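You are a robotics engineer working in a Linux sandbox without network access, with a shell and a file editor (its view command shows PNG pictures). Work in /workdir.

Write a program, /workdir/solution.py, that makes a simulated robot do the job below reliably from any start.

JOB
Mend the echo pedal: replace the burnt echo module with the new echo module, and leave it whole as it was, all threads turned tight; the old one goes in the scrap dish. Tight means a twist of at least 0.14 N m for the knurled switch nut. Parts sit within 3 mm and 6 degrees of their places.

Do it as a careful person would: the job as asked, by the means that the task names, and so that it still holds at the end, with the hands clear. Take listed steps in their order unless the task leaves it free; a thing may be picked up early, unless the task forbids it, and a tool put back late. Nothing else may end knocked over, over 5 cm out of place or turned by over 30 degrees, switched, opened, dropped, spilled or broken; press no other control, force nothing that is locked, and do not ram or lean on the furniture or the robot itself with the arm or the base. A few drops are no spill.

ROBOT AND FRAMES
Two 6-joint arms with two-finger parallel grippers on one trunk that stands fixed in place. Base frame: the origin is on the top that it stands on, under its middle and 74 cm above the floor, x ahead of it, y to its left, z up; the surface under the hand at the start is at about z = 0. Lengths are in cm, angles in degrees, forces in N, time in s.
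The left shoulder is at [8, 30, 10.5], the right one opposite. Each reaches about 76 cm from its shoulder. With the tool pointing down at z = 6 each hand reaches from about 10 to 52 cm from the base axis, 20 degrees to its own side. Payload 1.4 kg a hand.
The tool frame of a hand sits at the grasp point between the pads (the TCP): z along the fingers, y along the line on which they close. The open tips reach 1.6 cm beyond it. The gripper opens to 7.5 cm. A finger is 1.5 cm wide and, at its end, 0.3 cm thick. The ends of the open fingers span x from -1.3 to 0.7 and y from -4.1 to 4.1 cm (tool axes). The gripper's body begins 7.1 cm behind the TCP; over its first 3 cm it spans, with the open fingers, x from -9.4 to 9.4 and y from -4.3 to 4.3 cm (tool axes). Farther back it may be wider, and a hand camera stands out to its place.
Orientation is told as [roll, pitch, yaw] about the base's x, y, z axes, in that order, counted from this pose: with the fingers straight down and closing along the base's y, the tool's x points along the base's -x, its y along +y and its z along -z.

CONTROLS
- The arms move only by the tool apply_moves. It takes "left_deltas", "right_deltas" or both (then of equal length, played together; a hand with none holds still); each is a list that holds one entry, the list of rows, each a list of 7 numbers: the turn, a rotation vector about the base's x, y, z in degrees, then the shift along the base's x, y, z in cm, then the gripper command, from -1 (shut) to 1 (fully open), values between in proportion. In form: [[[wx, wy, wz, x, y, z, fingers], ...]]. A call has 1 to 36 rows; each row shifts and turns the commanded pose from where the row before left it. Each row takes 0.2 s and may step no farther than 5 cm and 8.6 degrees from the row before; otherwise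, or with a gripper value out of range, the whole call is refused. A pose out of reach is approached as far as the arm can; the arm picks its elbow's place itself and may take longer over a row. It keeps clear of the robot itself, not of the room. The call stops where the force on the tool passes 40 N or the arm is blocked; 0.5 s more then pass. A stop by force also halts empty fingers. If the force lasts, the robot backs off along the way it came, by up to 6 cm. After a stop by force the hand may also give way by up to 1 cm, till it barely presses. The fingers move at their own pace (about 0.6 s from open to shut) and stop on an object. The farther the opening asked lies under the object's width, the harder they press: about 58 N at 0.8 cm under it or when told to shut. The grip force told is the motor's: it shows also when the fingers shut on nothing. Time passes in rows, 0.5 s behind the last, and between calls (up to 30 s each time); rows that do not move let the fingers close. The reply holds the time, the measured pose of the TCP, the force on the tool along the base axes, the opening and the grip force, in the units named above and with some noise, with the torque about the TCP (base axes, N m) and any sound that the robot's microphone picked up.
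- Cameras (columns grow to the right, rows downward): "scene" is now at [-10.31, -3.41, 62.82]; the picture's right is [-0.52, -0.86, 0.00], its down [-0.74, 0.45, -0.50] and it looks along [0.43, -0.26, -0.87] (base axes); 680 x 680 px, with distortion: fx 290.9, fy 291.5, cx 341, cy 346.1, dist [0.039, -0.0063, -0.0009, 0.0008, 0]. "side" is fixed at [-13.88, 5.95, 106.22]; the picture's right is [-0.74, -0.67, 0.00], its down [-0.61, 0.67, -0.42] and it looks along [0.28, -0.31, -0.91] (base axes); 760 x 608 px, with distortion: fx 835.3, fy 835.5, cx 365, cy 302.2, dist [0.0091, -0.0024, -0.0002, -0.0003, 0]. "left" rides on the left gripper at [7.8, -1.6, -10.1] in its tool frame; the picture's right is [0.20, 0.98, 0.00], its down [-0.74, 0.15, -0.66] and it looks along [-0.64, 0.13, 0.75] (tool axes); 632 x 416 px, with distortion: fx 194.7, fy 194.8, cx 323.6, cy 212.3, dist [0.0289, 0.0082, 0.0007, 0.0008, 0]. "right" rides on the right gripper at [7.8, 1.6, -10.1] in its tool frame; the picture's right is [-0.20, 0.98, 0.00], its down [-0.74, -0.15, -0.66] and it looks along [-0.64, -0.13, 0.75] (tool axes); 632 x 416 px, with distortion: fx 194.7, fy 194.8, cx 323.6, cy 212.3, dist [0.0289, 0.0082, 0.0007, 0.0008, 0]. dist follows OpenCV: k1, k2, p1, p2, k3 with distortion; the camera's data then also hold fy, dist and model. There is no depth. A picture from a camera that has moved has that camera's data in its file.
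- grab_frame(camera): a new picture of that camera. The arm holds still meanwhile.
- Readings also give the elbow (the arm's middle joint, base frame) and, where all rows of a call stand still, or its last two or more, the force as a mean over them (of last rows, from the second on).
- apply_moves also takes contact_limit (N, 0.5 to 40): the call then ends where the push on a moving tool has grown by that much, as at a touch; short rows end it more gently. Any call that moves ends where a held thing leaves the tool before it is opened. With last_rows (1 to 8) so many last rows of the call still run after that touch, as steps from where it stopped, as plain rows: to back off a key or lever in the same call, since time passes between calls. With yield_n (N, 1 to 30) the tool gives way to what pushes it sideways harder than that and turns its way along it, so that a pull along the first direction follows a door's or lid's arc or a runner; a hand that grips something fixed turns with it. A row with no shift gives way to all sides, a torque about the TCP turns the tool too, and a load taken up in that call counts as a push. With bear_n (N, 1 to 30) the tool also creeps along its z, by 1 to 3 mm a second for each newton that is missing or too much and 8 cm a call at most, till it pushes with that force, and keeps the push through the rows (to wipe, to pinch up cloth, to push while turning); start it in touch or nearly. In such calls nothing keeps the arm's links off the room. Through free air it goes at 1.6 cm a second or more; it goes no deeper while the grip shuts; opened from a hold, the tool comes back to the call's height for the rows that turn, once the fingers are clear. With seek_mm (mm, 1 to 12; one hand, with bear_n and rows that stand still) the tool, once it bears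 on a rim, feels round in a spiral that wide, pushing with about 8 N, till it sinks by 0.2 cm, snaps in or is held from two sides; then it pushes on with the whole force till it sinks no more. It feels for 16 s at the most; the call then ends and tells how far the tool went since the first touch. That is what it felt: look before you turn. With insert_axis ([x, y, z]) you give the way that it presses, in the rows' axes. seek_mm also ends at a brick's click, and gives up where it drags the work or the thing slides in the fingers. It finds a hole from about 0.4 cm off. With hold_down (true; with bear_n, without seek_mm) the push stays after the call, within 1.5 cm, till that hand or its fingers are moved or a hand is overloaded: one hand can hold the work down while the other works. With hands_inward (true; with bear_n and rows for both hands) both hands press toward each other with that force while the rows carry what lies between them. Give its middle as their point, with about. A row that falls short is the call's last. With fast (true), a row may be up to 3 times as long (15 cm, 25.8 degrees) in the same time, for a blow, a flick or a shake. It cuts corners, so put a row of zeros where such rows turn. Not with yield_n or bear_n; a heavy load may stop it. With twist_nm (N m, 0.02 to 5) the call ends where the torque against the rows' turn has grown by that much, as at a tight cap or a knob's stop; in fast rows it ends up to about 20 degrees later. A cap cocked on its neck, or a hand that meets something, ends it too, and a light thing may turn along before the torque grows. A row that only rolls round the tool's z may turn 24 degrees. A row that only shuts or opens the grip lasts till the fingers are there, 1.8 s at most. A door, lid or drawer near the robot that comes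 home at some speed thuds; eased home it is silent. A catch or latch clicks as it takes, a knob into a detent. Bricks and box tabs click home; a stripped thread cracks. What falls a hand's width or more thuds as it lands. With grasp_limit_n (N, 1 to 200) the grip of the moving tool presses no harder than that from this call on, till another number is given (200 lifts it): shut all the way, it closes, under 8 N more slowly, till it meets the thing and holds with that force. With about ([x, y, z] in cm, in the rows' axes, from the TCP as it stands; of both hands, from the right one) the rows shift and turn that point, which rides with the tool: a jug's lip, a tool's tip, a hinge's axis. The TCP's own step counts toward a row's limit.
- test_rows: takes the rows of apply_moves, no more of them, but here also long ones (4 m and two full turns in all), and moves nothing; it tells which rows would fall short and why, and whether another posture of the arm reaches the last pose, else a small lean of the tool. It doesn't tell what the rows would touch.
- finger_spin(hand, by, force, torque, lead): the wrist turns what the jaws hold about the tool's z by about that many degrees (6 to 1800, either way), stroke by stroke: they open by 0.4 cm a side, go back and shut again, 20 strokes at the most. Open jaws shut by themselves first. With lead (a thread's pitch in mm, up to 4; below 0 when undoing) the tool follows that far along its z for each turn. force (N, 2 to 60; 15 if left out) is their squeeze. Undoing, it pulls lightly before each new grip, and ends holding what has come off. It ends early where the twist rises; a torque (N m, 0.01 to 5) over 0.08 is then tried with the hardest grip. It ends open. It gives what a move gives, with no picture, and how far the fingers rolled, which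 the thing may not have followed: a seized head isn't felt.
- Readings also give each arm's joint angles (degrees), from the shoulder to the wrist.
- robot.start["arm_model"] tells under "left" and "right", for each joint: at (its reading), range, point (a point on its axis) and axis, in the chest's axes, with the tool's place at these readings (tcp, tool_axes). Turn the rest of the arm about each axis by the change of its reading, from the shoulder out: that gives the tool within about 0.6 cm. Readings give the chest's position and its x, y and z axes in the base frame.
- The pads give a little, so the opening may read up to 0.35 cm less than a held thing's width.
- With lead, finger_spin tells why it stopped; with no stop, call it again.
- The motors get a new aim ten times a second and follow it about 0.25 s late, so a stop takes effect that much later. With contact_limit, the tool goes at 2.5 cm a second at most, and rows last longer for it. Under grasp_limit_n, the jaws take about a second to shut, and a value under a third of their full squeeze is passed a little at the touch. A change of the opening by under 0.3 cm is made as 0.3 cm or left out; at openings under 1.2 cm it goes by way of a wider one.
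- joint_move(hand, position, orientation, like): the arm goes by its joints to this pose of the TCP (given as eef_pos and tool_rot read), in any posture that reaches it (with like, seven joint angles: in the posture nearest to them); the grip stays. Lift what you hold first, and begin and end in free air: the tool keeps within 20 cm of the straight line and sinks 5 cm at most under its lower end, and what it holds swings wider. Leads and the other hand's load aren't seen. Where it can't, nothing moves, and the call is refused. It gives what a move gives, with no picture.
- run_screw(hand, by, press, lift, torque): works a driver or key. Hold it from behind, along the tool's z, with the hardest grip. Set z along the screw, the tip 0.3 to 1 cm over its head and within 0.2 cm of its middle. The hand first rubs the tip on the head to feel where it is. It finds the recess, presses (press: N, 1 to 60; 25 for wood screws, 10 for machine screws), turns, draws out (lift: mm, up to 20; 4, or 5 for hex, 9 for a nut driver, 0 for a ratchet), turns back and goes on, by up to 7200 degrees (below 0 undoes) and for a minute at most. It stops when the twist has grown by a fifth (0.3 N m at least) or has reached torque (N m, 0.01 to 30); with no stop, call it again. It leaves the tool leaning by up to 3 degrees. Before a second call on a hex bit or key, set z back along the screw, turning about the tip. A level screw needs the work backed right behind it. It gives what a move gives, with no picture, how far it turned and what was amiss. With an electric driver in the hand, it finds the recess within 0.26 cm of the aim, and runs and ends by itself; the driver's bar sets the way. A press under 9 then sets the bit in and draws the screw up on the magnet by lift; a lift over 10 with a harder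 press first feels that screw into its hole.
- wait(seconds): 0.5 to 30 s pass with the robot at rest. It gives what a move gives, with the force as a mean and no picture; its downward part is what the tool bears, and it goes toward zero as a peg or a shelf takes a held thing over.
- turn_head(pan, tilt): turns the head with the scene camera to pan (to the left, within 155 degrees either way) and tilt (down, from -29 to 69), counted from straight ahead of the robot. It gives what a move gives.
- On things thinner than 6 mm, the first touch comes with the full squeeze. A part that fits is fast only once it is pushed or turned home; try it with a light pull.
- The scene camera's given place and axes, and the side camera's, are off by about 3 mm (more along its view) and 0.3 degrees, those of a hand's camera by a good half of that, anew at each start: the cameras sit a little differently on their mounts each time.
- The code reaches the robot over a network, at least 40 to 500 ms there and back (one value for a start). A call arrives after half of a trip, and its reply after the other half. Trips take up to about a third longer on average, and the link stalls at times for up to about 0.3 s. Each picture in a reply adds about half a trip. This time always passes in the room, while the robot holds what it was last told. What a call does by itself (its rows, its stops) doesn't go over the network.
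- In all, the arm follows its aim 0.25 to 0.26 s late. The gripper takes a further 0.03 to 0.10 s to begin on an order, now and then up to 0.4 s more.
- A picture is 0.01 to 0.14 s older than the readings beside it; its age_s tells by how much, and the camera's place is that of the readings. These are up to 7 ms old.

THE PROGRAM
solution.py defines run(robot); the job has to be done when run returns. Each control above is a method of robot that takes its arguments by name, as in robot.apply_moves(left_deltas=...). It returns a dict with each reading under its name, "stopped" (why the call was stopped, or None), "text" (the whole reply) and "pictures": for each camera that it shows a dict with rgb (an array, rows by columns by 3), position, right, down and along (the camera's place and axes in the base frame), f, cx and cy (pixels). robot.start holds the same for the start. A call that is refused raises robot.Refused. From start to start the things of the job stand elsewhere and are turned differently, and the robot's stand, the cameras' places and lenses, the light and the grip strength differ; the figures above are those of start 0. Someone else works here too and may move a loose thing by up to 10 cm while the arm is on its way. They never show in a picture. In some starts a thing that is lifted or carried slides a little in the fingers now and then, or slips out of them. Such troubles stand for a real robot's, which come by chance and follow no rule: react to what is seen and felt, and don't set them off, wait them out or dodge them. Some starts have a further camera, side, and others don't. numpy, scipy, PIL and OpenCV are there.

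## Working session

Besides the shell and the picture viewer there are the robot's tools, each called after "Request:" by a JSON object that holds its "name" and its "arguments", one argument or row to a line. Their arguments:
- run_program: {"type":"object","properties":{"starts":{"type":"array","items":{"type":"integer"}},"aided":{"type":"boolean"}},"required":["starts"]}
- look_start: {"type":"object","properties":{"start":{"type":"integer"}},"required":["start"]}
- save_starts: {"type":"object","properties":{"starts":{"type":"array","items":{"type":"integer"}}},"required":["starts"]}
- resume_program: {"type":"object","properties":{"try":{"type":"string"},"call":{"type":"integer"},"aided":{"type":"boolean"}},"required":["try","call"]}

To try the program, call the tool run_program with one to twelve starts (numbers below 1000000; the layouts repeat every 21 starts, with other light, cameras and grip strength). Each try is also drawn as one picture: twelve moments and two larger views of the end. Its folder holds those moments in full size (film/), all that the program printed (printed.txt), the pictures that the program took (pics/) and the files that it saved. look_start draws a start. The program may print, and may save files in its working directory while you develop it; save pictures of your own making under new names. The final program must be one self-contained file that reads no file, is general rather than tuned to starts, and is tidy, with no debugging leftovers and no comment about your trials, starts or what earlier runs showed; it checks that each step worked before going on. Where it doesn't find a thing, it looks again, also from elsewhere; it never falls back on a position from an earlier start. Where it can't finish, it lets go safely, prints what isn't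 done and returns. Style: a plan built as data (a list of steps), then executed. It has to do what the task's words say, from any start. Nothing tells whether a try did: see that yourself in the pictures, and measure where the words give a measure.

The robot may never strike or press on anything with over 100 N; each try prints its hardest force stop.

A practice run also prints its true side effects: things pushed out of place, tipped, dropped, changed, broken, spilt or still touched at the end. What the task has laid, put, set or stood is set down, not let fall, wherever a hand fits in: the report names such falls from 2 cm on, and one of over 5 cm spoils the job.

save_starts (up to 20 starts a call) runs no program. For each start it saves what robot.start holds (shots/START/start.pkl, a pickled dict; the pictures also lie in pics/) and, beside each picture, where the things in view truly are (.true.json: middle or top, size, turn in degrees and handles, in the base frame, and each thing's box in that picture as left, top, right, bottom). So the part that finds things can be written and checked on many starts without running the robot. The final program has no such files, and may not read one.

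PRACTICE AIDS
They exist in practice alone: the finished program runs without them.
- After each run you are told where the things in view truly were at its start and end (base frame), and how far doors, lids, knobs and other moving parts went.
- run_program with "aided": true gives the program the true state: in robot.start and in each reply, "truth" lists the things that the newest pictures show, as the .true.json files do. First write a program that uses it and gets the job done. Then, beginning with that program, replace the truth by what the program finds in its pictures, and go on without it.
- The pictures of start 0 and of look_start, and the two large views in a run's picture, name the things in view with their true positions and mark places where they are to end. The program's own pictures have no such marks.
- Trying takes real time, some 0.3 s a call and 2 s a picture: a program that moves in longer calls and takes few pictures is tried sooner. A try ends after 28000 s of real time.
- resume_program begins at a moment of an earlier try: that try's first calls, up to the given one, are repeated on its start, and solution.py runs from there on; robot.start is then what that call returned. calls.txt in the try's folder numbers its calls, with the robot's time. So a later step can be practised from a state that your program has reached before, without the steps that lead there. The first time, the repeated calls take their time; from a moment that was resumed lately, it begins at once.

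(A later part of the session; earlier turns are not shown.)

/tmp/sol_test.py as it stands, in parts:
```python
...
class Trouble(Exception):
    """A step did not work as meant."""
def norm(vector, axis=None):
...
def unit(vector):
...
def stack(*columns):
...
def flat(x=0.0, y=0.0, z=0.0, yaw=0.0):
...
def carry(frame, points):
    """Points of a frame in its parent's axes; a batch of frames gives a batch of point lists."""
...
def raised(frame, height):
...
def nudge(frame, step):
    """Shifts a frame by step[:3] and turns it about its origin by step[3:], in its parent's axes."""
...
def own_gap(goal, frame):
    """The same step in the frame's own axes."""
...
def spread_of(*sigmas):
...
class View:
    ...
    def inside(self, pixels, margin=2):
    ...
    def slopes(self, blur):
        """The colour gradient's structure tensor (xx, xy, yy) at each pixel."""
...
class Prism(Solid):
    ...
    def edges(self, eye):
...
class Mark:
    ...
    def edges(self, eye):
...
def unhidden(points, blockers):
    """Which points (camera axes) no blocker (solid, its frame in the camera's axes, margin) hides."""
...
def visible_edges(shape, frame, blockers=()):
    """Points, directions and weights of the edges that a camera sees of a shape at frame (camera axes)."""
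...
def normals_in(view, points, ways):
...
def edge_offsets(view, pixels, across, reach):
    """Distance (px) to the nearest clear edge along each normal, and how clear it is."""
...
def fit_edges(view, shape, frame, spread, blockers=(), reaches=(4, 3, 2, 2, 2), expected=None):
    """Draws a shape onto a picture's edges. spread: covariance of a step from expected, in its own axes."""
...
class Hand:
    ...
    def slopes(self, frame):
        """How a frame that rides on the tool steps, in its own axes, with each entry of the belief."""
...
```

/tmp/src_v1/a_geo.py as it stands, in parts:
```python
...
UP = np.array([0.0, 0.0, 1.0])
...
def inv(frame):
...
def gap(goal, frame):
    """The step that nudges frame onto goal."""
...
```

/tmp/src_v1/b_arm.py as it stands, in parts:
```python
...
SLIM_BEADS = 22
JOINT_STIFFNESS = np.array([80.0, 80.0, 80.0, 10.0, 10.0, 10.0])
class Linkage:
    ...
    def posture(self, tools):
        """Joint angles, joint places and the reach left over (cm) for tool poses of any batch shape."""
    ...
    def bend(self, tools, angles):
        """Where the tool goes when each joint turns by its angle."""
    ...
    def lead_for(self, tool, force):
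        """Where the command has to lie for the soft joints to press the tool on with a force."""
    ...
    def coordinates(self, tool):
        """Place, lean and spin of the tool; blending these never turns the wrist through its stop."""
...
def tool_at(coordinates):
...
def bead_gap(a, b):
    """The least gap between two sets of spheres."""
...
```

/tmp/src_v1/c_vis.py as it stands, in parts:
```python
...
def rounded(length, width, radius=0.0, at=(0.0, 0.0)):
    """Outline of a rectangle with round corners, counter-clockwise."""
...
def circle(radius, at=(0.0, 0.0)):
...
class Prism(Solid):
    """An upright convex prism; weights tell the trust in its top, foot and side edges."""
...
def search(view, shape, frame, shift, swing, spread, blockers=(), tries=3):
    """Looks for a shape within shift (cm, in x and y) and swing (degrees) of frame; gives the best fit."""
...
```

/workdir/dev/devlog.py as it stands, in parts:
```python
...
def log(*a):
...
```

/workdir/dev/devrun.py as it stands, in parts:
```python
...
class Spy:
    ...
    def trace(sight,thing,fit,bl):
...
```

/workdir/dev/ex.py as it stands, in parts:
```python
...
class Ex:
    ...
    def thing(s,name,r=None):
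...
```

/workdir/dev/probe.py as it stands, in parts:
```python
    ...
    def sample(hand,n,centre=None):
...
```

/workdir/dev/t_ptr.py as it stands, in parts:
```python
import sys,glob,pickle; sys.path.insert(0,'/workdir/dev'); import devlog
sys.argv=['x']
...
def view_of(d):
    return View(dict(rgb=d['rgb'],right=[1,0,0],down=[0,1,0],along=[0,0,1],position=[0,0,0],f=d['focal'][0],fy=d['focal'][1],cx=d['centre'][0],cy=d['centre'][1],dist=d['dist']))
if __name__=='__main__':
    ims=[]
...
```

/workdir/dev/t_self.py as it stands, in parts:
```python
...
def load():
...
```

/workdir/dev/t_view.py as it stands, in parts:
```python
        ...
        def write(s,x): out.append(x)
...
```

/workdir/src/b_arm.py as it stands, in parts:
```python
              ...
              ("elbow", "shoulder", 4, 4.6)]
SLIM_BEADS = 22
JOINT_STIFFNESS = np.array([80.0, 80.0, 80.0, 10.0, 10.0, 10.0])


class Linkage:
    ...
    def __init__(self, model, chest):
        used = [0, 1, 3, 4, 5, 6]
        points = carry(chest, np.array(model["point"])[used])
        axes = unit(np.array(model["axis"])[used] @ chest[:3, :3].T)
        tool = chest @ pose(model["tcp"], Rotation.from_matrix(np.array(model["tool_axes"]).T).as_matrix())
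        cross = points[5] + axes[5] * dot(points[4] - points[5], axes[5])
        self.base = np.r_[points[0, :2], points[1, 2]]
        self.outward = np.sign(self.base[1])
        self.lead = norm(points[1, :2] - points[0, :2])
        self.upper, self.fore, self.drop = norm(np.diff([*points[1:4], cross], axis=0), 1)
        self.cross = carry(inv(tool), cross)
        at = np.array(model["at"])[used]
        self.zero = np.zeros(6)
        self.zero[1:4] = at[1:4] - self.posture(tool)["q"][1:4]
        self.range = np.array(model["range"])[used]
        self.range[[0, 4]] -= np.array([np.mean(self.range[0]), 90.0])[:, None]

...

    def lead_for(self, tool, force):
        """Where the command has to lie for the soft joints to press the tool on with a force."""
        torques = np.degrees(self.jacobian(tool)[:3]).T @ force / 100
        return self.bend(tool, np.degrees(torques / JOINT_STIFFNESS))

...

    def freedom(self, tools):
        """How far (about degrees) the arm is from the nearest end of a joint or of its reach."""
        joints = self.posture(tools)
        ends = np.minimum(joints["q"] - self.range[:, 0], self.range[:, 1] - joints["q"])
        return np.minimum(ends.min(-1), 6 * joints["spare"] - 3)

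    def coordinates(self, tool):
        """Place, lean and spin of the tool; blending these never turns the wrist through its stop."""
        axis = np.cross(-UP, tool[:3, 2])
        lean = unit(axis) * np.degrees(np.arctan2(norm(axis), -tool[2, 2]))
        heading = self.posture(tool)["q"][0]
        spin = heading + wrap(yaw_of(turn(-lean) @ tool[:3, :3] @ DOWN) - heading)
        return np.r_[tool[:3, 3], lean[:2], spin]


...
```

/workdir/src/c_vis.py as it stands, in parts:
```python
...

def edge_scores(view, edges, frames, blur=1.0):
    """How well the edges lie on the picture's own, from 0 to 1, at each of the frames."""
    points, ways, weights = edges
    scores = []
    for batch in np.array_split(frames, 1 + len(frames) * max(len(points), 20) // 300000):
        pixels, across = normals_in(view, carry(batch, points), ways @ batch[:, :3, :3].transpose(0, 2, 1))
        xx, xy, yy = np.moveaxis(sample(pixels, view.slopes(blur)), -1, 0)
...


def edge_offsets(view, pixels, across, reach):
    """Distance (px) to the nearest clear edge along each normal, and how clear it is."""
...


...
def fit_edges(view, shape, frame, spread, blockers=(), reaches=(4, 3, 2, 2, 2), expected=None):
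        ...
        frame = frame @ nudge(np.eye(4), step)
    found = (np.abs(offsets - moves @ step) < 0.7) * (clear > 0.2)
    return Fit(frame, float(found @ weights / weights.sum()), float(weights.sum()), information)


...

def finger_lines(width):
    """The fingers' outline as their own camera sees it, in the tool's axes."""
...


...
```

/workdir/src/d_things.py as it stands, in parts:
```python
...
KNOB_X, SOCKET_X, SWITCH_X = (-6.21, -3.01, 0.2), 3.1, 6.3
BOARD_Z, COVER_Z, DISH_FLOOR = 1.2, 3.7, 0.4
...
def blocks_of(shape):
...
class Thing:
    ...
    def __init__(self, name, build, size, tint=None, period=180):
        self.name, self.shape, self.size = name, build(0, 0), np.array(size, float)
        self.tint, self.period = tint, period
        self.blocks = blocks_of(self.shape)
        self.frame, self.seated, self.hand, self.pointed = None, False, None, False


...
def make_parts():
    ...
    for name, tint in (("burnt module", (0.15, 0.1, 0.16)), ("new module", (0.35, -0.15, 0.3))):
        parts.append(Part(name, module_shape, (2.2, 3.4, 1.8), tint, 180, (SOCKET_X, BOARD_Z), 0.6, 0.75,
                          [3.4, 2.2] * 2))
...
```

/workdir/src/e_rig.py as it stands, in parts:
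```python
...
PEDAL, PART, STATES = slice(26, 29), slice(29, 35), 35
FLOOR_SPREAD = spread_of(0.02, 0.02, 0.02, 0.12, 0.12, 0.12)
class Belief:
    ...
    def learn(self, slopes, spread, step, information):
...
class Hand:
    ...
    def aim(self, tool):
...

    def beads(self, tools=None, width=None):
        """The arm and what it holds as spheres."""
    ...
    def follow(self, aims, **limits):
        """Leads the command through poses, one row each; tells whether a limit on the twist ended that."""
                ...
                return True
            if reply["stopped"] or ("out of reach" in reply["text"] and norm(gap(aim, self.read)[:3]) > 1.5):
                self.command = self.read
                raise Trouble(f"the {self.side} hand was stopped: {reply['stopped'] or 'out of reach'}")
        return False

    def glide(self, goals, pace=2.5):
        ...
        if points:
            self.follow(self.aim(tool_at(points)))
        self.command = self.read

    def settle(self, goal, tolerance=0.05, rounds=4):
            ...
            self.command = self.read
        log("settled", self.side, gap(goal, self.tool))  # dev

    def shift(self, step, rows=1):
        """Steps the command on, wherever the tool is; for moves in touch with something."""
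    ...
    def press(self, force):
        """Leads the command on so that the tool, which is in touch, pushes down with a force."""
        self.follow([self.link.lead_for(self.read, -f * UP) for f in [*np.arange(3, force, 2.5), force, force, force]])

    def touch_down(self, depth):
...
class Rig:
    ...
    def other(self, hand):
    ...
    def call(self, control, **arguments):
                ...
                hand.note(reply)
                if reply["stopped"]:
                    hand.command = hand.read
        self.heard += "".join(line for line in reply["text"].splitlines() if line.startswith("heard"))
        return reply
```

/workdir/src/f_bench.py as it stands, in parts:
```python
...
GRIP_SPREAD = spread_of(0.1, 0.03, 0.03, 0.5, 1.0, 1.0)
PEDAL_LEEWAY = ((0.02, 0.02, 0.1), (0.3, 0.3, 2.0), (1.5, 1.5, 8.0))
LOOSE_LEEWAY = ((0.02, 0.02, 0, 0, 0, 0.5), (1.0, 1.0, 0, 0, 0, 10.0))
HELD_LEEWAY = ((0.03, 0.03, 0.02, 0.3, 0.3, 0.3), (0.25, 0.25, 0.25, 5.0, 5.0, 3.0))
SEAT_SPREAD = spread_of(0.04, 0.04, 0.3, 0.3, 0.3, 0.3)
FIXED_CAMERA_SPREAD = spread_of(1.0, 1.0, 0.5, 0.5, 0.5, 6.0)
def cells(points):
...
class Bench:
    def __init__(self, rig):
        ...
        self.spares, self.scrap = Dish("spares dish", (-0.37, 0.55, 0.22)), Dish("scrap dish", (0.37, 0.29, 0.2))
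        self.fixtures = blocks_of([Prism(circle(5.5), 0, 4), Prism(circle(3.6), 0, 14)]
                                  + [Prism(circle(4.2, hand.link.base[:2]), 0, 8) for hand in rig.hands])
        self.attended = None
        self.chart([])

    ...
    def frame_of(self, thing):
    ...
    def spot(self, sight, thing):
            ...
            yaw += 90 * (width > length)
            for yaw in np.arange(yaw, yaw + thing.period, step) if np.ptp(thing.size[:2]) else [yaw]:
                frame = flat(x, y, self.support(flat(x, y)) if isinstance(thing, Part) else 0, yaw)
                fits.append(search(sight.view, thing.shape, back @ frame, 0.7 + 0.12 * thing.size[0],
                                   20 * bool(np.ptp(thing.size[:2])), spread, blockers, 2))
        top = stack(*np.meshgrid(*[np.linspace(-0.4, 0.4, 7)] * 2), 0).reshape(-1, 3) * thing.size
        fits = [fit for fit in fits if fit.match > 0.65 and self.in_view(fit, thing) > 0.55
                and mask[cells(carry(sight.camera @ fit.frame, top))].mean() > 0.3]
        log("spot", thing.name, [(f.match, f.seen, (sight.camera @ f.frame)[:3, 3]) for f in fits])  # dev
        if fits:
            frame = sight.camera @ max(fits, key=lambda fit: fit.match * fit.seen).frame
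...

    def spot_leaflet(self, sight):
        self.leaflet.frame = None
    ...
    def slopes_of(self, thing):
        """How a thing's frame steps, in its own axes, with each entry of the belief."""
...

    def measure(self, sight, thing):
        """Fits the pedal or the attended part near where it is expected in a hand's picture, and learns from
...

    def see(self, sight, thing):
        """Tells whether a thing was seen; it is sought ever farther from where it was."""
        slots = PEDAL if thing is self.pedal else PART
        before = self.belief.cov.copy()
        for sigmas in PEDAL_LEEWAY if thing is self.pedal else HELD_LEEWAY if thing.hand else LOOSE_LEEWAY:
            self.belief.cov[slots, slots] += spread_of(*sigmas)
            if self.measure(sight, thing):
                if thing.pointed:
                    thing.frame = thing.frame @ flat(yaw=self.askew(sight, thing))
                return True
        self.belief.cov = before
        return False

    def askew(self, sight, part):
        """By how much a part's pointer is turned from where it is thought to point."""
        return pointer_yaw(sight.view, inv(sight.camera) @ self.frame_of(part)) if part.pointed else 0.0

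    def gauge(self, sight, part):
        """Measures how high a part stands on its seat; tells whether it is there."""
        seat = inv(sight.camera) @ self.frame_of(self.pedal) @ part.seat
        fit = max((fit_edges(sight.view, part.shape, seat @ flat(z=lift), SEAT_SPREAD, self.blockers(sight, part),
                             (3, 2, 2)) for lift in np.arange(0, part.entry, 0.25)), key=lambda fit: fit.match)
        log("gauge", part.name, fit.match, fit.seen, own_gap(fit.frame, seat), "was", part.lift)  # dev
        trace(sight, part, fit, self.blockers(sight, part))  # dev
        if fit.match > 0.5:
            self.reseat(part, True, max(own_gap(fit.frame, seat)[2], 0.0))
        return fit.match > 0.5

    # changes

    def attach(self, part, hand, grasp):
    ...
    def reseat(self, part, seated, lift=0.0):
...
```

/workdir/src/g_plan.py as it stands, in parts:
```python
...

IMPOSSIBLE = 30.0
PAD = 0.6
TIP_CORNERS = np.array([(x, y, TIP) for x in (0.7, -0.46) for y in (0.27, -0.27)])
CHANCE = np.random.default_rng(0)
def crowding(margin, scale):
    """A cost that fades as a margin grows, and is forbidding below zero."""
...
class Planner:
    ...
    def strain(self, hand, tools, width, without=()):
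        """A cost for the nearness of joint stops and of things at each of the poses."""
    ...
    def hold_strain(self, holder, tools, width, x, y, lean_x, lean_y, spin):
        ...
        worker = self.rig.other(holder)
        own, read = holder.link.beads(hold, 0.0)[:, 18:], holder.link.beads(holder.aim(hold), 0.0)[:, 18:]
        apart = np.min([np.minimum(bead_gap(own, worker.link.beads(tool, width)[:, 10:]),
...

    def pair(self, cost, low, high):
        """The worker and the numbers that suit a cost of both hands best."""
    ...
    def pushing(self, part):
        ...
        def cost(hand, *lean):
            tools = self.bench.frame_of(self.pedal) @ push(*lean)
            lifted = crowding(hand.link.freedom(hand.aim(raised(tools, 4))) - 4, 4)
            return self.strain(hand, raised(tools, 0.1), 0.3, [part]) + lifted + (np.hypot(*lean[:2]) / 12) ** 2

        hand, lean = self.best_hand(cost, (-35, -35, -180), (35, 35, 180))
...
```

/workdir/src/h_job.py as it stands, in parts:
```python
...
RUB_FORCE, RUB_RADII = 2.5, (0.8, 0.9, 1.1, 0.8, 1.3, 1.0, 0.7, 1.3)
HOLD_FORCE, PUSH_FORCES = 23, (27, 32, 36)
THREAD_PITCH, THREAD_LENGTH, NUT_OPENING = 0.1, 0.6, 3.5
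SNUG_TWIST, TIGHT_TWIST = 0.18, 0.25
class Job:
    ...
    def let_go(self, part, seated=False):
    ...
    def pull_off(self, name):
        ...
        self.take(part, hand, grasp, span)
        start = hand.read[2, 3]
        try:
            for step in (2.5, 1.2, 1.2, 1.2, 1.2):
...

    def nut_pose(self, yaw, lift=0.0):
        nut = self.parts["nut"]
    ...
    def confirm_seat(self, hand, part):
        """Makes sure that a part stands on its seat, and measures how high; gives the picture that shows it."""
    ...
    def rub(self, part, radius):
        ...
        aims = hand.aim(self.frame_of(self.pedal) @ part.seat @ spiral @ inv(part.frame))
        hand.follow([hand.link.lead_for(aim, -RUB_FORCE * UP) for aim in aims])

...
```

```bash
cd /workdir; cat > dev/t_edge.py <<'E'
import sys,glob,pickle,collections; sys.path.insert(0,'/workdir/dev'); import devlog
from t_ptr import *
stat=collections.defaultdict(lambda:[0,0,0.0]); names={}
files=[f for r in sys.argv_runs for f in sorted(glob.glob(f'/workdir/runs/{r}/tr/*pedal*'))] if hasattr(sys,'argv_runs') else []
def run(runs,open_=True,lo=0.55):
    n=0
    for r in runs:
      for f in sorted(glob.glob(f'/workdir/runs/{r}/tr/*pedal*')):
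        d=pickle.load(open(f,'rb'))
        if 'shape' not in d or (len(d['shape'])>15)!=open_ or d['match']<lo: continue
        v=view_of(d); F=d['frame']; eye=inv(F)[:3,3]; own=[(p,F,-0.01) for p in d['shape'] if isinstance(p,Solid)]; n+=1
        for piece in d['shape']:
            c=piece.corners if isinstance(piece,Solid) else piece.points
            key=(type(piece).__name__,*np.round(np.ptp(c,axis=0),1),round(c[:,2].max(),1))
            for k,(p,w,wt) in enumerate(piece.edges(eye)):
                if len(p)==0: continue
                s=unhidden(carry(F,p+0.05*unit(eye-p)),own+list(d['bl'])); p,w=p[s],w[s]
                if len(p)==0: continue
                px,ac=normals_in(v,carry(F,p),w@F[:3,:3].T); s=v.inside(px,4)
                if not s.any(): continue
                off,clear=edge_offsets(v,px[s],ac[s],2); st=stat[key,k,wt]; st[0]+=s.sum(); st[1]+=((np.abs(off)<0.7)&(clear>0.2)).sum(); st[2]+=((np.abs(off)<1.4)&(clear>0.2)).sum()
    print(n,'views')
    for (key,k,wt),(a,b,c) in stat.items(): print([x if isinstance(x,str) else float(x) for x in key],['top','foot','ribs'][k],'w',wt,'pts/view',round(a/n),'found',round(b/a,2),round(c/a,2))
if __name__=='__main__':
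    run(['036_start0','036_start3','031_start8','030_start8','020_start8','024*','023*'])
E
python dev/t_edge.py; python dev/tr.py 36_start3 338 -f; python - <<'E'
import cv2
a=cv2.imread('/workdir/tmp/v.png'); print(a.shape); cv2.imwrite('/workdir/tmp/v.png',cv2.resize(a[:a.shape[0]//2,:a.shape[1]//2],None,fx=2,fy=2))
E
```

```text
41 views
['Prism', 0.6, 0.6, 1.2, 4.7] top w 0.4 pts/view 39 found 0.64 0.87
['Prism', 0.6, 0.6, 1.2, 4.7] foot w 0 pts/view 21 found 0.47 0.92
['Prism', 0.6, 0.6, 1.2, 4.7] ribs w 0.2 pts/view 30 found 0.58 0.87
['Prism', 1.1, 1.1, 1.0, 4.5] top w 0.2 pts/view 23 found 0.66 0.93
['Prism', 1.1, 1.1, 1.0, 4.5] foot w 0 pts/view 15 found 0.61 0.73
['Prism', 1.1, 1.1, 1.0, 4.5] ribs w 0.3 pts/view 12 found 0.61 0.84
['Prism', 0.9, 0.9, 0.8, 5.3] top w 0.4 pts/view 16 found 0.64 0.88
['Prism', 0.9, 0.9, 0.8, 5.3] foot w 0 pts/view 8 found 0.3 0.79
['Prism', 0.9, 0.9, 0.8, 5.3] ribs w 0.3 pts/view 8 found 0.67 0.89
['Prism', 15.8, 5.6, 0.7, 0.7] top w 0.4 pts/view 111 found 0.74 0.86
['Prism', 15.8, 5.6, 0.7, 0.7] foot w 0 pts/view 40 found 0.42 0.85
['Prism', 15.8, 5.6, 0.7, 0.7] ribs w 0 pts/view 5 found 0.41 0.79
['Prism', 15.0, 4.8, 0.5, 1.2] top w 0.7 pts/view 110 found 0.89 0.97
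['Prism', 15.0, 4.8, 0.5, 1.2] foot w 0 pts/view 38 found 0.37 0.8
['Prism', 15.0, 4.8, 0.5, 1.2] ribs w 0 pts/view 3 found 0.46 0.89
['Prism', 1.7, 1.7, 2.3, 3.5] top w 0.7 pts/view 33 found 0.43 0.85
['Prism', 1.7, 1.7, 2.3, 3.5] foot w 1 pts/view 14 found 0.91 1.0
['Prism', 1.7, 1.7, 2.3, 3.5] ribs w 1 pts/view 24 found 0.85 1.0
['Prism', 2.7, 3.8, 0.5, 1.7] top w 0.4 pts/view 26 found 0.68 0.79
['Prism', 2.7, 3.8, 0.5, 1.7] foot w 0.7 pts/view 16 found 0.75 0.93
['Prism', 2.7, 3.8, 0.5, 1.7] ribs w 0 pts/view 5 found 0.87 0.92
['Prism', 1.5, 1.5, 2.3, 3.5] top w 1 pts/view 76 found 0.62 0.88
['Prism', 1.5, 1.5, 2.3, 3.5] foot w 0 pts/view 26 found 0.47 0.65
['Prism', 1.5, 1.5, 2.3, 3.5] ribs w 0 pts/view 66 found 0.5 0.84
['Prism', 0.6, 0.6, 1.0, 2.2] top w 0.3 pts/view 38 found 0.72 0.95
['Prism', 0.6, 0.6, 1.0, 2.2] foot w 0 pts/view 17 found 0.44 0.96
['Prism', 0.6, 0.6, 1.0, 2.2] ribs w 0.5 pts/view 28 found 0.54 0.89
['Mark', 0.0, 0.6, 0.0, 1.4] top w 1.0 pts/view 13 found 0.77 0.96
['Prism', 2.2, 3.4, 1.8, 3.0] top w 1 pts/view 36 found 0.83 0.97
['Prism', 2.2, 3.4, 1.8, 3.0] ribs w 0.7 pts/view 8 found 0.7 0.9
(416, 1264, 3)
```

View /workdir/tmp/v.png

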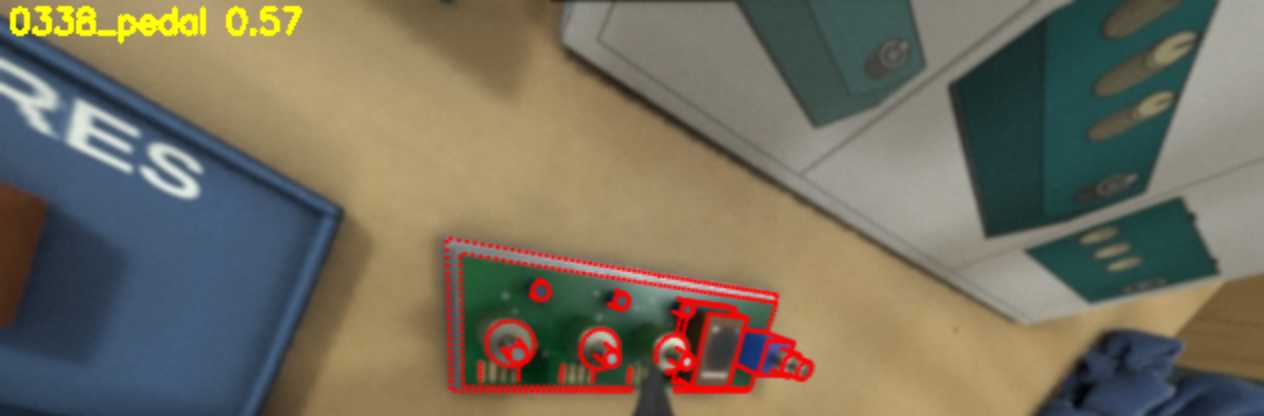

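```bash
cd /workdir; cat > dev/t_match.py <<'E'
import sys,glob,pickle,collections; sys.path.insert(0,'/workdir/dev'); import devlog
from t_ptr import *
rng=np.random.default_rng(0)
def scores(v,shape,F,bl):
    p,w,wt=visible_edges(shape,F,bl); px,ac=normals_in(v,carry(F,p),w@F[:3,:3].T); s=v.inside(px,4)
    if s.sum()<8: return None
    px,ac,wt=px[s],ac[s],wt[s]; off,clear=edge_offsets(v,px,ac,2)
    xx,xy,yy=sample((px+ac*off[:,None])[None],v.slopes(1.0))[0].T
    mine=(xx*ac[:,0]**2+2*xy*ac[:,0]*ac[:,1]+yy*ac[:,1]**2)/(xx+yy+1e-9)
    return [(((np.abs(off)<t)&(clear>0.2)&(mine>m))@wt)/wt.sum() for m in (0,0.75) for t in (0.7,1.0,1.4)]
R=collections.defaultdict(list)
fs=[f for r in ('036_start*','035*','031*','024*') for f in sorted(glob.glob(f'/workdir/runs/{r}/tr/*'))]
for f in fs:
    d=pickle.load(open(f,'rb'))
    if 'shape' not in d or d['match']<0.55: continue
    kind=d['name'].split()[-1] if 'knob' not in d['name'] else 'knob'
    if kind=='pedal': kind='open' if len(d['shape'])>15 else 'shut'
    if len(R[kind,1])>70 and rng.random()<0.6: continue
    v=view_of(d); R[kind,1].append(scores(v,d['shape'],d['frame'],d['bl']))
    a=rng.uniform(0,7); r=rng.uniform(1,4); G=d['frame']@flat(r*np.cos(a),r*np.sin(a),0,rng.normal(0,5))
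    fit=fit_edges(v,d['shape'],G,spread_of(.2,.2,.15,.5,.5,.7),d['bl'],(5,4,3,2,2,2))
    if norm(own_gap(fit.frame,d['frame'])[:3])>0.5 and (s:=scores(v,d['shape'],fit.frame,d['bl'])): R[kind,0].append(s)
np.set_printoptions(precision=2,suppress=True,linewidth=150)
for kind in sorted({k for k,_ in R}):
    t,w=np.array(R[kind,1]),np.array(R[kind,0])
    print(kind,len(t),'\n  true min',t.min(0),'p10',np.percentile(t,10,axis=0),'\n  false max',w.max(0),'p90',np.percentile(w,90,axis=0))
E
time python dev/t_match.py
```

```text
cover 12 
  true min [0.87 0.92 0.97 0.84 0.88 0.93] p10 [0.9  0.94 0.97 0.86 0.9  0.94] 
  false max [0.67 0.69 0.72 0.61 0.62 0.64] p90 [0.28 0.34 0.39 0.21 0.26 0.3 ]
knob 43 
  true min [0.62 0.66 0.66 0.43 0.46 0.49] p10 [0.67 0.72 0.77 0.54 0.56 0.57] 
  false max [0.45 0.5  0.53 0.27 0.36 0.39] p90 [0.28 0.34 0.41 0.18 0.2  0.23]
module 5 
  true min [0.88 0.92 0.96 0.75 0.79 0.81] p10 [0.9  0.94 0.97 0.76 0.8  0.81] 
  false max [0.41 0.47 0.55 0.27 0.3  0.36] p90 [0.38 0.46 0.5  0.26 0.29 0.32]
nut 70 
  true min [0.67 0.79 0.82 0.5  0.6  0.67] p10 [0.71 0.82 0.91 0.59 0.68 0.73] 
  false max [0.41 0.59 0.66 0.26 0.3  0.31] p90 [0.29 0.34 0.42 0.15 0.17 0.2 ]
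open 24 
  true min [0.57 0.72 0.84 0.49 0.61 0.67] p10 [0.67 0.81 0.9  0.57 0.68 0.74] 
  false max [0.36 0.42 0.51 0.2  0.25 0.3 ] p90 [0.27 0.35 0.45 0.16 0.22 0.27]
shut 115 
  true min [0.58 0.64 0.68 0.56 0.6  0.63] p10 [0.77 0.86 0.93 0.68 0.76 0.82] 
  false max [0.67 0.71 0.75 0.61 0.62 0.63] p90 [0.26 0.32 0.38 0.19 0.21 0.25]
real	0m14.062s
user	0m12.795s
sys	0m0.960s
```

```bash
cd /workdir; cat dev/t_spot.py dev/t_plan.py; cat dev/devlog.py; cat > dev/sub.py <<'E'
def sub(path, old, new):
    path='/workdir/src/'+path if '/' not in path else path
    s=open(path).read(); assert s.count(old)==1,(path,s.count(old),old); open(path,'w').write(s.replace(old,new))
def between(path, a, b, new):
    path='/workdir/src/'+path if '/' not in path else path
    s=open(path).read(); assert s.count(a)==1,(path,s.count(a),a); i=s.index(a); j=s.index(b,i+1) if b else len(s); open(path,'w').write(s[:i]+new+s[j:])
E
```

```text
import devlog, pickle, sys, time
from f_bench import *
T=pickle.load(open('/workdir/tmp/truth.pkl','rb'))
class Fake:
    class Refused(Exception): pass
    def __init__(s,n): s.start=pickle.load(open(f'/workdir/shots/{n}/start.pkl','rb'))
def err(f,t,per):
    if f is None: return 'NONE'
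    if t is None: return '?'+fmt(f[:2,3])
    c=t.get('centre') or t['top']; return fmt(np.r_[f[:2,3]-c[:2],wrap(yaw_of(f)-t['yaw'],per)].round(1)).replace('0 ',' ').replace('0]',']')
if __name__=='__main__':
  if len(sys.argv)>1: devlog.OUT[0]=sys.stdout
  for n in [int(a) for a in sys.argv[1:]] or range(40):
    t0=time.time(); r=Fake(n); rig=Rig(r); b=Bench(rig); s=Sight(rig,'scene',r.start['pictures']['scene'])
    b.spot_leaflet(s); t1=time.time()
    for th in (b.pedal,b.spares,b.scrap,b.parts['new module']): b.spot(s,th)
    t=T[n]
    print(n,'L',err(b.leaflet.frame,t.get('echo pedal leaflet'),360),'P',err(b.pedal.frame,t.get('echo pedal base'),360),'Sp',err(b.spares.frame,t.get('spares dish'),180),'Sc',err(b.scrap.frame,t.get('scrap dish'),180),'M',err(b.parts['new module'].frame,t.get('new echo module'),180),round(t1-t0,1),round(time.time()-t1,1))
from t_spot import *
from g_plan import *
def world(n):
    r=Fake(n); rig=Rig(r); b=Bench(rig); s=Sight(rig,'scene',r.start['pictures']['scene']); t=T[n]
    b.spot_leaflet(s); p=t['echo pedal base']; b.put(b.pedal,flat(*p['centre'][:2],0,p['yaw']))
    for k in (n%21,n%21+21):
        if k in T:
            m=T[k].get('new echo module'); sc=T[k].get('scrap dish')
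            if m: b.put(b.spares,flat(*m['centre'][:2],0,m['yaw'])); b.put(b.parts['new module'],b.spares.frame)
            if sc: b.put(b.scrap,flat(*(sc.get('top') or sc['centre'])[:2],0,sc['yaw']))
    b.chart([s]); return rig,b,Planner(b)
if __name__=='__main__':
  for n in [int(a) for a in sys.argv[1:]] or range(21):
    rig,b,pl=world(n); P=b.parts; print(n,fmt(b.pedal.frame[:2,3]),fmt(yaw_of(b.pedal.frame))); devlog.OUT[0]=sys.stdout; t0=time.time()
    def tryit(f,*a):
        try: return f(*a)
        except Trouble as e: print('   TROUBLE',e)
    for k in (3,2,1):
        tryit(pl.pull,P[f'knob {k}']); P[f'knob {k}'].seated=False; b.pedal.assemble()
    tryit(pl.screwing,P['nut']); P['nut'].seated=False
    pl.grasp(P['cover'],[b.frame_of(P['cover'])]); P['cover'].seated=False; b.pedal.assemble()
    tryit(pl.pull,P['burnt module']); P['burnt module'].seated=False
    m=P['new module']
    if m.frame is not None: pl.grasp(m,[m.frame,b.frame_of(b.pedal)@m.seat])
    print('  time',round(time.time()-t0,1)); devlog.OUT[0]=None
import builtins, numpy as np, sys
np.set_printoptions(precision=2,suppress=True,linewidth=250)
OUT=[None]
def fmt(a):
    if isinstance(a,(float,np.floating)): return f'{a:.2f}'
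    if isinstance(a,np.ndarray): return '['+' '.join(fmt(x) for x in a)+']'
    if isinstance(a,(list,tuple)): return '('+' '.join(fmt(x) for x in a)+')'
    return str(a)
def log(*a):
    if OUT[0]: print(*[fmt(x) for x in a],file=OUT[0],flush=True)
builtins.log=log; builtins.trace=lambda *a:None; builtins.fmt=fmt
sys.path.insert(0,'/workdir/src')
```

```bash
cd /workdir; python - <<'E'
import sys; sys.path.insert(0,'dev')
from sub import *
# arm
between('b_arm.py','    def lead_for(','    def beads(','''    def lead_for(self, tools, force):
        """Where the command has to lie for the soft joints to press the tool down with a force."""
        levers = [np.cross(axis, tools[..., :3, 3] - point)[..., 2:] for point, axis in self.posture(tools)["hinges"]]
        return self.bend(tools, [np.degrees(-force * lever / 100 / k) for lever, k in zip(levers, JOINT_STIFFNESS)])

''')
between('b_arm.py','    def freedom(','    def coordinates(','''    def hull(self, tools, width):
        """The spheres by which the robot keeps its commands clear of itself."""
        return self.beads(tools, width) + np.outer(HULL_TRIM, [0, 0, 0, 1])

    def freedom(self, tools):
        """How far (about degrees) the arm is from the end of a joint or of its reach, and from the robot's body."""
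        joints, hull = self.posture(tools), self.hull(tools, 3.0)
        ends = np.minimum(joints["q"] - self.range[:, 0], self.range[:, 1] - joints["q"])
        shoulder, upper = joints["shoulder"], joints["elbow"] - joints["shoulder"]
        own = [(shoulder, 5.3), (0.35 * shoulder + 0.65 * self.base - 4.3 * UP, 5.3)]
        own += [(shoulder + share * upper, 4.4) for share in (0.2, 0.4, 0.6)]
        own = np.stack([stack(*np.moveaxis(place, -1, 0), radius) for place, radius in own], -2)
        body = np.minimum(bead_gap(hull[..., 20:-10, :], own), bead_gap(hull[..., :-4, :], self.stand))
        return np.minimum(np.minimum(ends.min(-1), 6 * joints["spare"] - 3), 4 + 6 * body)

''')
sub('b_arm.py','''SLIM_BEADS = 22
''','''SLIM_BEADS = 22
HULL_TRIM = np.repeat([0.15, -0.45, 0.6, -0.4], [SLIM_BEADS, 26, 4, 10])
MAST_BEADS = [(0, 0, 2.4, 6.2)] + [(3.1 - 0.35 * z, 0, z, 2.7) for z in range(7, 40, 3)]
''')
sub('b_arm.py','''        self.outward = np.sign(self.base[1])
''','''        self.outward = np.sign(self.base[1])
        self.stand = np.array(MAST_BEADS + [(self.base[0] + 0.4, side * self.base[1] + y, 3.0, 4.0)
                                            for side in (1, -1) for y in (-7.6, -3.8, 0, 3.8, 7.6)])
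''')
# rig
sub('e_rig.py','''            if reply["stopped"] or ("out of reach" in reply["text"] and norm(gap(aim, self.read)[:3]) > 1.5):
                self.command = self.read
                raise Trouble(f"the {self.side} hand was stopped: {reply['stopped'] or 'out of reach'}")
        return False
''','''            if reply["stopped"]:
                raise Trouble(f"the {self.side} hand was stopped: {reply['stopped']}")
        return False

    def expect_at(self, goal, tolerance):
        self.command = self.read
        if norm(gap(goal, self.tool)[:3]) > tolerance:
            raise Trouble(f"the {self.side} hand did not get to its goal")
''')
sub('e_rig.py','''            self.follow(self.aim(tool_at(points)))
        self.command = self.read
''','''            self.follow(self.aim(tool_at(points)))
        self.expect_at(goals[-1], 3.0)
''')
sub('e_rig.py','''        log("settled", self.side, gap(goal, self.tool))  # dev
''','''        log("settled", self.side, gap(goal, self.tool))  # dev
        self.expect_at(goal, 1.0)
''')
sub('e_rig.py','''        self.follow([self.link.lead_for(self.read, -f * UP) for f in [*np.arange(3, force, 2.5), force, force, force]])
''','''        self.follow([self.link.lead_for(self.read, f) for f in [*np.arange(3, force, 2.5), force, force, force]])
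        if self.force[2] < force / 2:
            raise Trouble(f"the {self.side} hand does not press as it should")
''')
sub('h_job.py','hand.link.lead_for(aim, -RUB_FORCE * UP) for aim in aims])','hand.link.lead_for(aim, RUB_FORCE) for aim in aims])')
sub('h_job.py','hand.follow([hand.link.lead_for(aim, RUB_FORCE) for aim in aims])','hand.follow(hand.link.lead_for(aims, RUB_FORCE))')
sub('h_job.py','HOLD_FORCE, PUSH_FORCES = 23, (27, 32, 36)\n','')
# vision
sub('c_vis.py','''    found = (np.abs(offsets - moves @ step) < 0.7) * (clear > 0.2)
''','''    mine, others = edge_strengths(view, (pixels + offsets[:, None] * across)[None], across[None], 1.0)
    found = (np.abs(offsets - moves @ step) < 1.2) * (clear > 0.2) * np.clip(3 * mine / (mine + others) - 1.2, 0, 1)[0]
''')
between('c_vis.py','def edge_scores(','def edge_offsets(','''def edge_strengths(view, pixels, across, blur):
    """The squared colour gradient across lines and along them."""
    xx, xy, yy = np.moveaxis(sample(pixels, view.slopes(blur)), -1, 0)
    mine = xx * across[..., 0] ** 2 + 2 * xy * across[..., 0] * across[..., 1] + yy * across[..., 1] ** 2
    return np.maximum(mine, 0), np.maximum(xx + yy - mine, 1e-12)


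def edge_scores(view, edges, frames, blur=1.0):
    """How well the edges lie on the picture's own, from 0 to 1, at each of the frames."""
    points, ways, weights = edges
    scores = []
    for batch in np.array_split(frames, 1 + len(frames) * max(len(points), 20) // 300000):
        pixels, across = normals_in(view, carry(batch, points), ways @ batch[:, :3, :3].transpose(0, 2, 1))
        mine, others = np.sqrt(edge_strengths(view, pixels, across, blur))
        strength = np.maximum(mine - others, 0) * np.hypot(blur, 1)
        scores.append((strength / (strength + 0.03) * view.inside(pixels)) @ weights / weights.sum())
    return np.concatenate(scores)


''')
sub('c_vis.py','''def finger_lines(''','''def locate(view, shape, expected, spread, blockers, turns):
    """Fits a shape anywhere within a spread round where it is expected; turns: whether its yaw shows."""
    sigma, starts = np.sqrt(np.diag(spread)), [expected]
    if sigma[:2].max() > 0.2:
        starts = [expected @ nudge(np.eye(4), k * spread[2] / sigma[2]) for k in (0, 1.3, -1.3)]
        starts = [search(view, shape, start, 2.5 * sigma[:2].max(), 2.5 * sigma[5] * turns, spread, blockers).frame
                  for start in starts[:3 if sigma[2] > 0.7 else 1]]
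    fits = [fit_edges(view, shape, start, spread, blockers, (5, 4, 3, 2, 2, 2), expected) for start in starts]
    return max(fits, key=lambda fit: fit.match)


def finger_lines(''')
# bench
between('f_bench.py','    def measure(','    def askew(','''    def see(self, sight, thing):
        """Seeks the pedal or the attended part in a hand's picture, ever farther from where it is expected, and
        learns from that where it and the hands are; tells whether it was found."""
        frame, slots = self.frame_of(thing), PEDAL if thing is self.pedal else PART
        slopes = self.slopes_of(thing) - sight.hand.slopes(frame)
        expected, blockers, best, merit = inv(sight.camera) @ frame, self.blockers(sight, thing), None, FAIR_MATCH
        for level, sigmas in enumerate(LEEWAYS["pedal" if thing is self.pedal else "held" if thing.hand else "loose"]):
            cov = self.belief.cov.copy()
            cov[slots, slots] += spread_of(*sigmas)
            spread = slopes @ cov @ slopes.T + FLOOR_SPREAD
            fit = locate(sight.view, thing.shape, expected, spread, blockers, not thing.round)
            step = own_gap(fit.frame, expected)
            surprise = step @ np.linalg.solve(spread, step)
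            log("measure", sight.hand.side, thing.name, fit.match, int(fit.seen), surprise, step, np.sqrt(np.diag(spread)))  # dev
            trace(sight, thing, fit, blockers)  # dev
            if fit.match - 0.07 * level > merit and fit.seen > 5 * thing.size[0] and surprise < 45:
                best, merit = (cov, spread, step, fit.information / 3), fit.match - 0.07 * level
            if merit > GOOD_MATCH:
                break
        if best:
            self.belief.cov = best[0]
            self.belief.learn(slopes, *best[1:])
            if self.attended:
                self.attended.frame = self.attended.frame @ nudge(np.eye(4), self.belief.mean[PART])
            self.belief.mean[PART] = 0
            if thing.pointed:
                thing.frame = thing.frame @ flat(yaw=self.askew(sight, thing))
        return bool(best)

''')
between('f_bench.py','PEDAL_LEEWAY =','SEAT_SPREAD','''LEEWAYS = dict(pedal=((0.02, 0.02, 0.1), (0.3, 0.3, 2.0), (1.5, 1.5, 8.0)),
               loose=((0.02, 0.02, 0, 0, 0, 0.5), (1.0, 1.0, 0, 0, 0, 10.0)),
               held=((0.03, 0.03, 0.02, 0.3, 0.3, 0.3), (0.25, 0.25, 0.25, 5.0, 5.0, 3.0)))
FAIR_MATCH, GOOD_MATCH = 0.48, 0.74
''')
sub('f_bench.py','''        if fit.match > 0.5:
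            self.reseat(part, True, max(own_gap(fit.frame, seat)[2], 0.0))
        return fit.match > 0.5
''','''        if fit.match > FAIR_MATCH:
            self.reseat(part, True, max(own_gap(fit.frame, seat)[2], 0.0))
        return fit.match > FAIR_MATCH
''')
between('f_bench.py','        self.fixtures =','        self.attended = None\n        self.chart','''        self.fixtures = blocks_of([Prism(circle(5.5), 0, 4), Prism(circle(3.6), 0, 14)])
        for hand in rig.hands:
            foot = hand.link.base[:2]
            self.fixtures += blocks_of([Prism(circle(4.2, foot), 0, 8), Prism(rounded(7.4, 20.5, at=foot), 0, 1.5)])
''')
sub('f_bench.py','''            for yaw in np.arange(yaw, yaw + thing.period, step) if np.ptp(thing.size[:2]) else [yaw]:
''','''            for yaw in [yaw] if thing.round else np.arange(yaw, yaw + thing.period, step):
''')
sub('f_bench.py','20 * bool(np.ptp(thing.size[:2]))','0 if thing.round else 20')
sub('f_bench.py','''                and mask[cells(carry(sight.camera @ fit.frame, top))].mean() > 0.3]
''','''                and mask[cells(carry(sight.camera @ fit.frame, top))].mean() > 0.3
                and not self.taken(sight.camera @ fit.frame, thing)]
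''')
sub('f_bench.py','''    def spot_leaflet(''','''    def taken(self, frame, thing):
        """Tells whether another thing of about its size is known to stand where a thing seems to be."""
        others = [self.frame_of(other) for other in [self.pedal, *self.parts.values()]
                  if other is not thing and not other.hand and not other.seated
                  and 0.4 < other.size[0] / thing.size[0] < 2.5]
        return any(other is not None and norm(other[:2, 3] - frame[:2, 3]) < 1.6 for other in others)

    def spot_leaflet(''')
sub('d_things.py','''        self.tint, self.period = tint, period
''','''        self.tint, self.period, self.round = tint, period, size[0] == size[1]
''')
sub('d_things.py','''(SOCKET_X, BOARD_Z), 0.6, 0.75,''','''(SOCKET_X, BOARD_Z), 0.6, 0.92,''')
# plan
sub('g_plan.py','IMPOSSIBLE = 30.0\n','IMPOSSIBLE = 30.0\nHOLD_FORCE, PUSH_FORCES = 23, (27, 32, 36)\n')
between('g_plan.py','        own, read = holder','    def pair(','''        aim = holder.aim(hold)
        lead = holder.link.lead_for(aim, HOLD_FORCE)
        body = holder.link.hull(hold, 0.0)[:, 6:]
        commands = np.concatenate([holder.link.hull(tool, 0.0)[:, 6:] for tool in (aim, lead)], 1)
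        apart = np.min([np.minimum(bead_gap(body, worker.link.hull(tool, width)) - 0.8,
                                   bead_gap(commands, worker.link.hull(worker.aim(tool), width)))
                        for tool in tools], 0)
        freedom = np.minimum(holder.link.freedom(lead), holder.link.freedom(holder.aim(raised(hold, 4))))
        return (self.strain(holder, raised(hold, 0.45), 0.3) + 4 * crowding(apart, 0.8) + 2 * crowding(freedom - 4, 5)
                + (np.hypot(lean_x, lean_y) / 35) ** 4 + (y / 2) ** 4), hold

''')
sub('g_plan.py','''            lifted = crowding(hand.link.freedom(hand.aim(raised(tools, 4))) - 4, 4)
            return self.strain(hand, raised(tools, 0.1), 0.3, [part]) + lifted + (np.hypot(*lean[:2]) / 12) ** 2
''','''            aims = hand.aim(raised(tools, 4)), hand.link.lead_for(hand.aim(tools), PUSH_FORCES[1])
            return (self.strain(hand, raised(tools, 0.1), 0.3, [part]) + (np.hypot(*lean[:2]) / 12) ** 2
                    + sum(crowding(hand.link.freedom(aim) - 4, 4) for aim in aims))
''')
between('h_job.py','        start = hand.read[2, 3]\n        try:','    def nut_pose(','''        start, self.rig.heard = hand.read, ""
        for step in (2.5, 1.2, 1.2, 1.2, 1.2):
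            hand.shift((0, 0, step), int(step / 0.3))
            rise, lead = hand.read[2, 3] - start[2, 3], hand.command[2, 3] - hand.read[2, 3]
            log("pull", gap(hand.read, hand.command), rise, hand.force, hand.width)  # dev
            if rise > part.clear + 0.9 and ("pop" in self.rig.heard or lead < 1.8):
                hand.command = hand.read
                return
            if rise > part.clear + 1.6:
                break
        hand.shift(gap(start, hand.command), 14)
        self.let_go(part, True)
        self.confirm_seat(hand, part)
        raise Trouble(f"the {name} does not come off")

''')
E
cat > dev/t_self3.py <<'E'
from t_self import *
D=load(); h=[];f=[]
for d in D:
    l=d['link']; ob=d['olink'].hull(d['other'],d['other_width'])
    def g(t): return ((l.freedom(t)-4)/6, bead_gap(l.hull(t,d['width']),ob))
    f.append(g(d['free']))
    if d['hit'] is not None: h.append(g(d['hit']))
h=np.array(h); f=np.array(f); k=h.argmin(1)
for c in (0,1): print('hit',np.percentile(h[k==c,c],[0,10,50,90,97,100]).round(2),'free',np.percentile(f[:,c],[0,3,10]).round(2))
E
cd dev; python t_self3.py; time python t_spot.py | cut -c1-170
```

```text
hit [-0.32 -0.16  0.51  0.98  1.44  1.64] free [-0.48  0.03  0.5 ]
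hit [-3.65 -2.41 -1.35 -0.46 -0.12  0.63] free [-3.14 -2.09 -1.73]
0 L ?[42.63 -12.47] P [-0.3 0.6 -0.2] Sp ?[13.93 -2.60] Sc NONE M [-0.2 0.5 3.0] 4.3 1.0
1 L [1.0 -0.3 0.2] P [0.4 -0.1 -0.2] Sp ?[16.44 9.28] Sc NONE M [0.4 -0.2 0.7] 4.2 1.1
2 L [0.4 0.4 0.1] P [-0.2 0.4 0.4] Sp [-0.8 0.2 0.6] Sc [-0.6 0.7 0.8] M NONE 4.0 1.1
3 L [0.6 -0.3 -1.1] P [0.3 -0.1 -0.2] Sp ?[19.34 -0.04] Sc NONE M [0.1 -0.1 4.0] 3.0 1.1
4 L ?[44.34 -10.24] P [-0.1 0.4 -0.3] Sp ?[16.78 6.90] Sc NONE M [-0.1 0.4 0.7] 4.1 1.0
5 L [0.4 0.2 0.6] P [-0.3 0.1 -0.3] Sp ?[18.56 0.75] Sc NONE M [-0.4 0.2 2.0] 3.0 1.1
6 L [1.7 0.5 0.1] P [0.9 0.2 0.1] Sp ?[18.29 18.60] Sc [1.3 -0.0 -0.3] M [1.1 0.3 0.4] 3.1 1.0
7 L [0.8 0.5 1.7] P [0.7 0.5 -0.6] Sp NONE Sc [0.9 0.3 -0.1] M NONE 4.1 1.2
8 L ?[43.34 -11.55] P [0.2 -0.1 0.2] Sp ?[14.91 10.65] Sc NONE M [0.1 -0.2 1.6] 4.2 1.1
9 L [0.1 -0.2 1.4] P [-0.0 -0.3 -0.5] Sp [0.1 -0.8 1.2] Sc [0.0 -0.2 -0.5] M [-0.1 -0.5 -1.6] 4.0 1.2
10 L ?[40.64 -22.10] P [0.3 0.1 -0.2] Sp ?[18.55 0.48] Sc NONE M [0.5 -0.0 0.2] 5.0 1.5
11 L [0.3 0.5 -0.2] P [-0.4 0.4 0.3] Sp NONE Sc [-0.1 0.4 0.5] M NONE 4.1 1.0
12 L ?[42.34 -5.78] P [-0.0 0.5 -0.3] Sp ?[15.64 18.22] Sc [-0.5 0.8 -1.3] M [0.1 0.6 -0.4] 4.3 1.2
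13 L ?[42.31 0.43] P [0.1 0.3 -0.1] Sp ?[19.61 20.46] Sc [0.4 0.2 -0.8] M [0.2 0.5 1.2] 4.4 1.3
14 L ?[43.10 -14.05] P [-0.5 0.2 -0.0] Sp ?[15.69 0.69] Sc NONE M [-0.4 0.2 1.4] 4.5 1.4
15 L ?[44.38 -7.77] P [-0.1 0.5 -0.1] Sp ?[20.22 11.09] Sc NONE M [0.2 0.5 0.2] 4.6 1.1
16 L [0.5 -0.6 -0.0] P [-0.1 -0.3 0.2] Sp NONE Sc [0.0 -0.5 0.3] M NONE 3.7 1.0
17 L ?[42.16 -10.76] P [-0.3 0.2 -0.6] Sp ?[16.46 8.92] Sc NONE M [0.1 0.3 -0.2] 4.6 1.2
18 L ?[40.15 -5.20] P [-0.0 0.5 -0.1] Sp ?[19.31 10.80] Sc NONE M [-0.0 0.5 0.2] 4.2 1.1
19 L [1.2 -0.2 0.5] P [0.5 -0.2 -0.2] Sp NONE Sc [0.7 -0.3 0.1] M NONE 3.1 1.0
20 L [1.1 0.8 -0.3] P [0.2 0.6 -0.2] Sp ?[16.56 8.60] Sc NONE M [0.2 0.6 0.6] 4.0 0.9
21 L ?[43.32 -12.57] P [0.2 0.5 -0.2] Sp ?[14.52 -2.71] Sc NONE M [0.3 0.4 3.7] 2.5 1.1
22 L [0.7 -0.3 -0.2] P [0.2 0.1 -0.4] Sp ?[16.26 9.47] Sc NONE M [0.2 0.0 1.3] 4.4 1.0
23 L [1.1 1.0 -0.5] P [0.3 0.3 0.4] Sp [0.2 0.5 0.9] Sc [-0.1 0.6 0.5] M NONE 4.3 1.3
24 L [-0.4 -0.2 -1.9] P [-0.4 0.1 -0.5] Sp ?[18.77 0.23] Sc NONE M [-0.5 0.2 1.8] 3.2 1.2
25 L ?[44.17 -10.14] P [-0.2 0.6 -0.2] Sp ?[16.70 7.02] Sc NONE M [-0.2 0.5 0.9] 3.0 0.9
26 L [0.9 0.3 0.4] P [0.2 0.2 -0.6] Sp ?[19.50 1.00] Sc NONE M [0.3 0.3 1.1] 4.3 1.4
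27 L [0.9 0.7 0.4] P [-0.0 0.4 0.2] Sp ?[16.34 17.96] Sc [-0.1 1.1 -1.9] M [-0.1 0.2 2.7] 3.8 1.1
28 L [-0.2 0.2 2.0] P [-0.4 0.0 -0.2] Sp NONE Sc [0.0 -0.2 0.2] M NONE 4.0 0.9
29 L ?[43.61 -10.96] P [-0.0 0.1 0.1] Sp ?[14.69 10.98] Sc NONE M [0.2 0.3 0.8] 3.3 0.9
30 L [0.3 0.3 0.8] P [-0.3 0.1 -0.3] Sp [-0.8 -0.4 1.5] Sc [-0.0 0.2 -0.1] M [-0.3 0.1 -0.0] 3.6 1.1
31 L ?[39.99 -21.77] P [-0.1 -0.0 0.5] Sp ?[17.94 0.39] Sc NONE M [-0.1 -0.1 0.9] 5.0 1.3
32 L [0.9 0.6 0.0] P [0.2 0.3 0.7] Sp NONE Sc [0.5 0.3 0.7] M NONE 2.9 1.1
33 L ?[42.66 -5.71] P [0.2 0.3 -0.3] Sp ?[15.53 17.68] Sc [0.6 0.0 0.3] M [0.2 0.4 1.5] 4.3 1.3
34 L ?[42.31 0.63] P [0.1 0.5 -0.1] Sp ?[19.52 20.56] Sc [0.2 0.4 -1.0] M [0.1 0.5 0.6] 3.4 1.1
35 L ?[43.80 -14.29] P [0.1 0.1 -0.2] Sp ?[16.34 0.59] Sc NONE M [0.1 0.1 0.2] 3.1 1.1
36 L ?[44.34 -8.33] P [0.1 -0.0 0.2] Sp ?[20.38 10.62] Sc NONE M [-0.1 -0.2 1.6] 4.0 0.9
37 L [0.9 -0.3 -0.1] P [0.2 -0.1 0.0] Sp NONE Sc [0.4 -0.2 0.0] M NONE 4.1 0.9
38 L ?[42.14 -11.60] P [0.2 -0.3 -0.7] Sp ?[15.92 8.04] Sc NONE M [0.1 -0.4 0.6] 4.1 1.3
39 L ?[40.57 -5.04] P [0.4 0.5 0.0] Sp ?[19.79 10.90] Sc NONE M [0.5 0.6 1.5] 3.3 1.2
real	3m20.376s
user	3m24.262s
sys	0m8.674s
```

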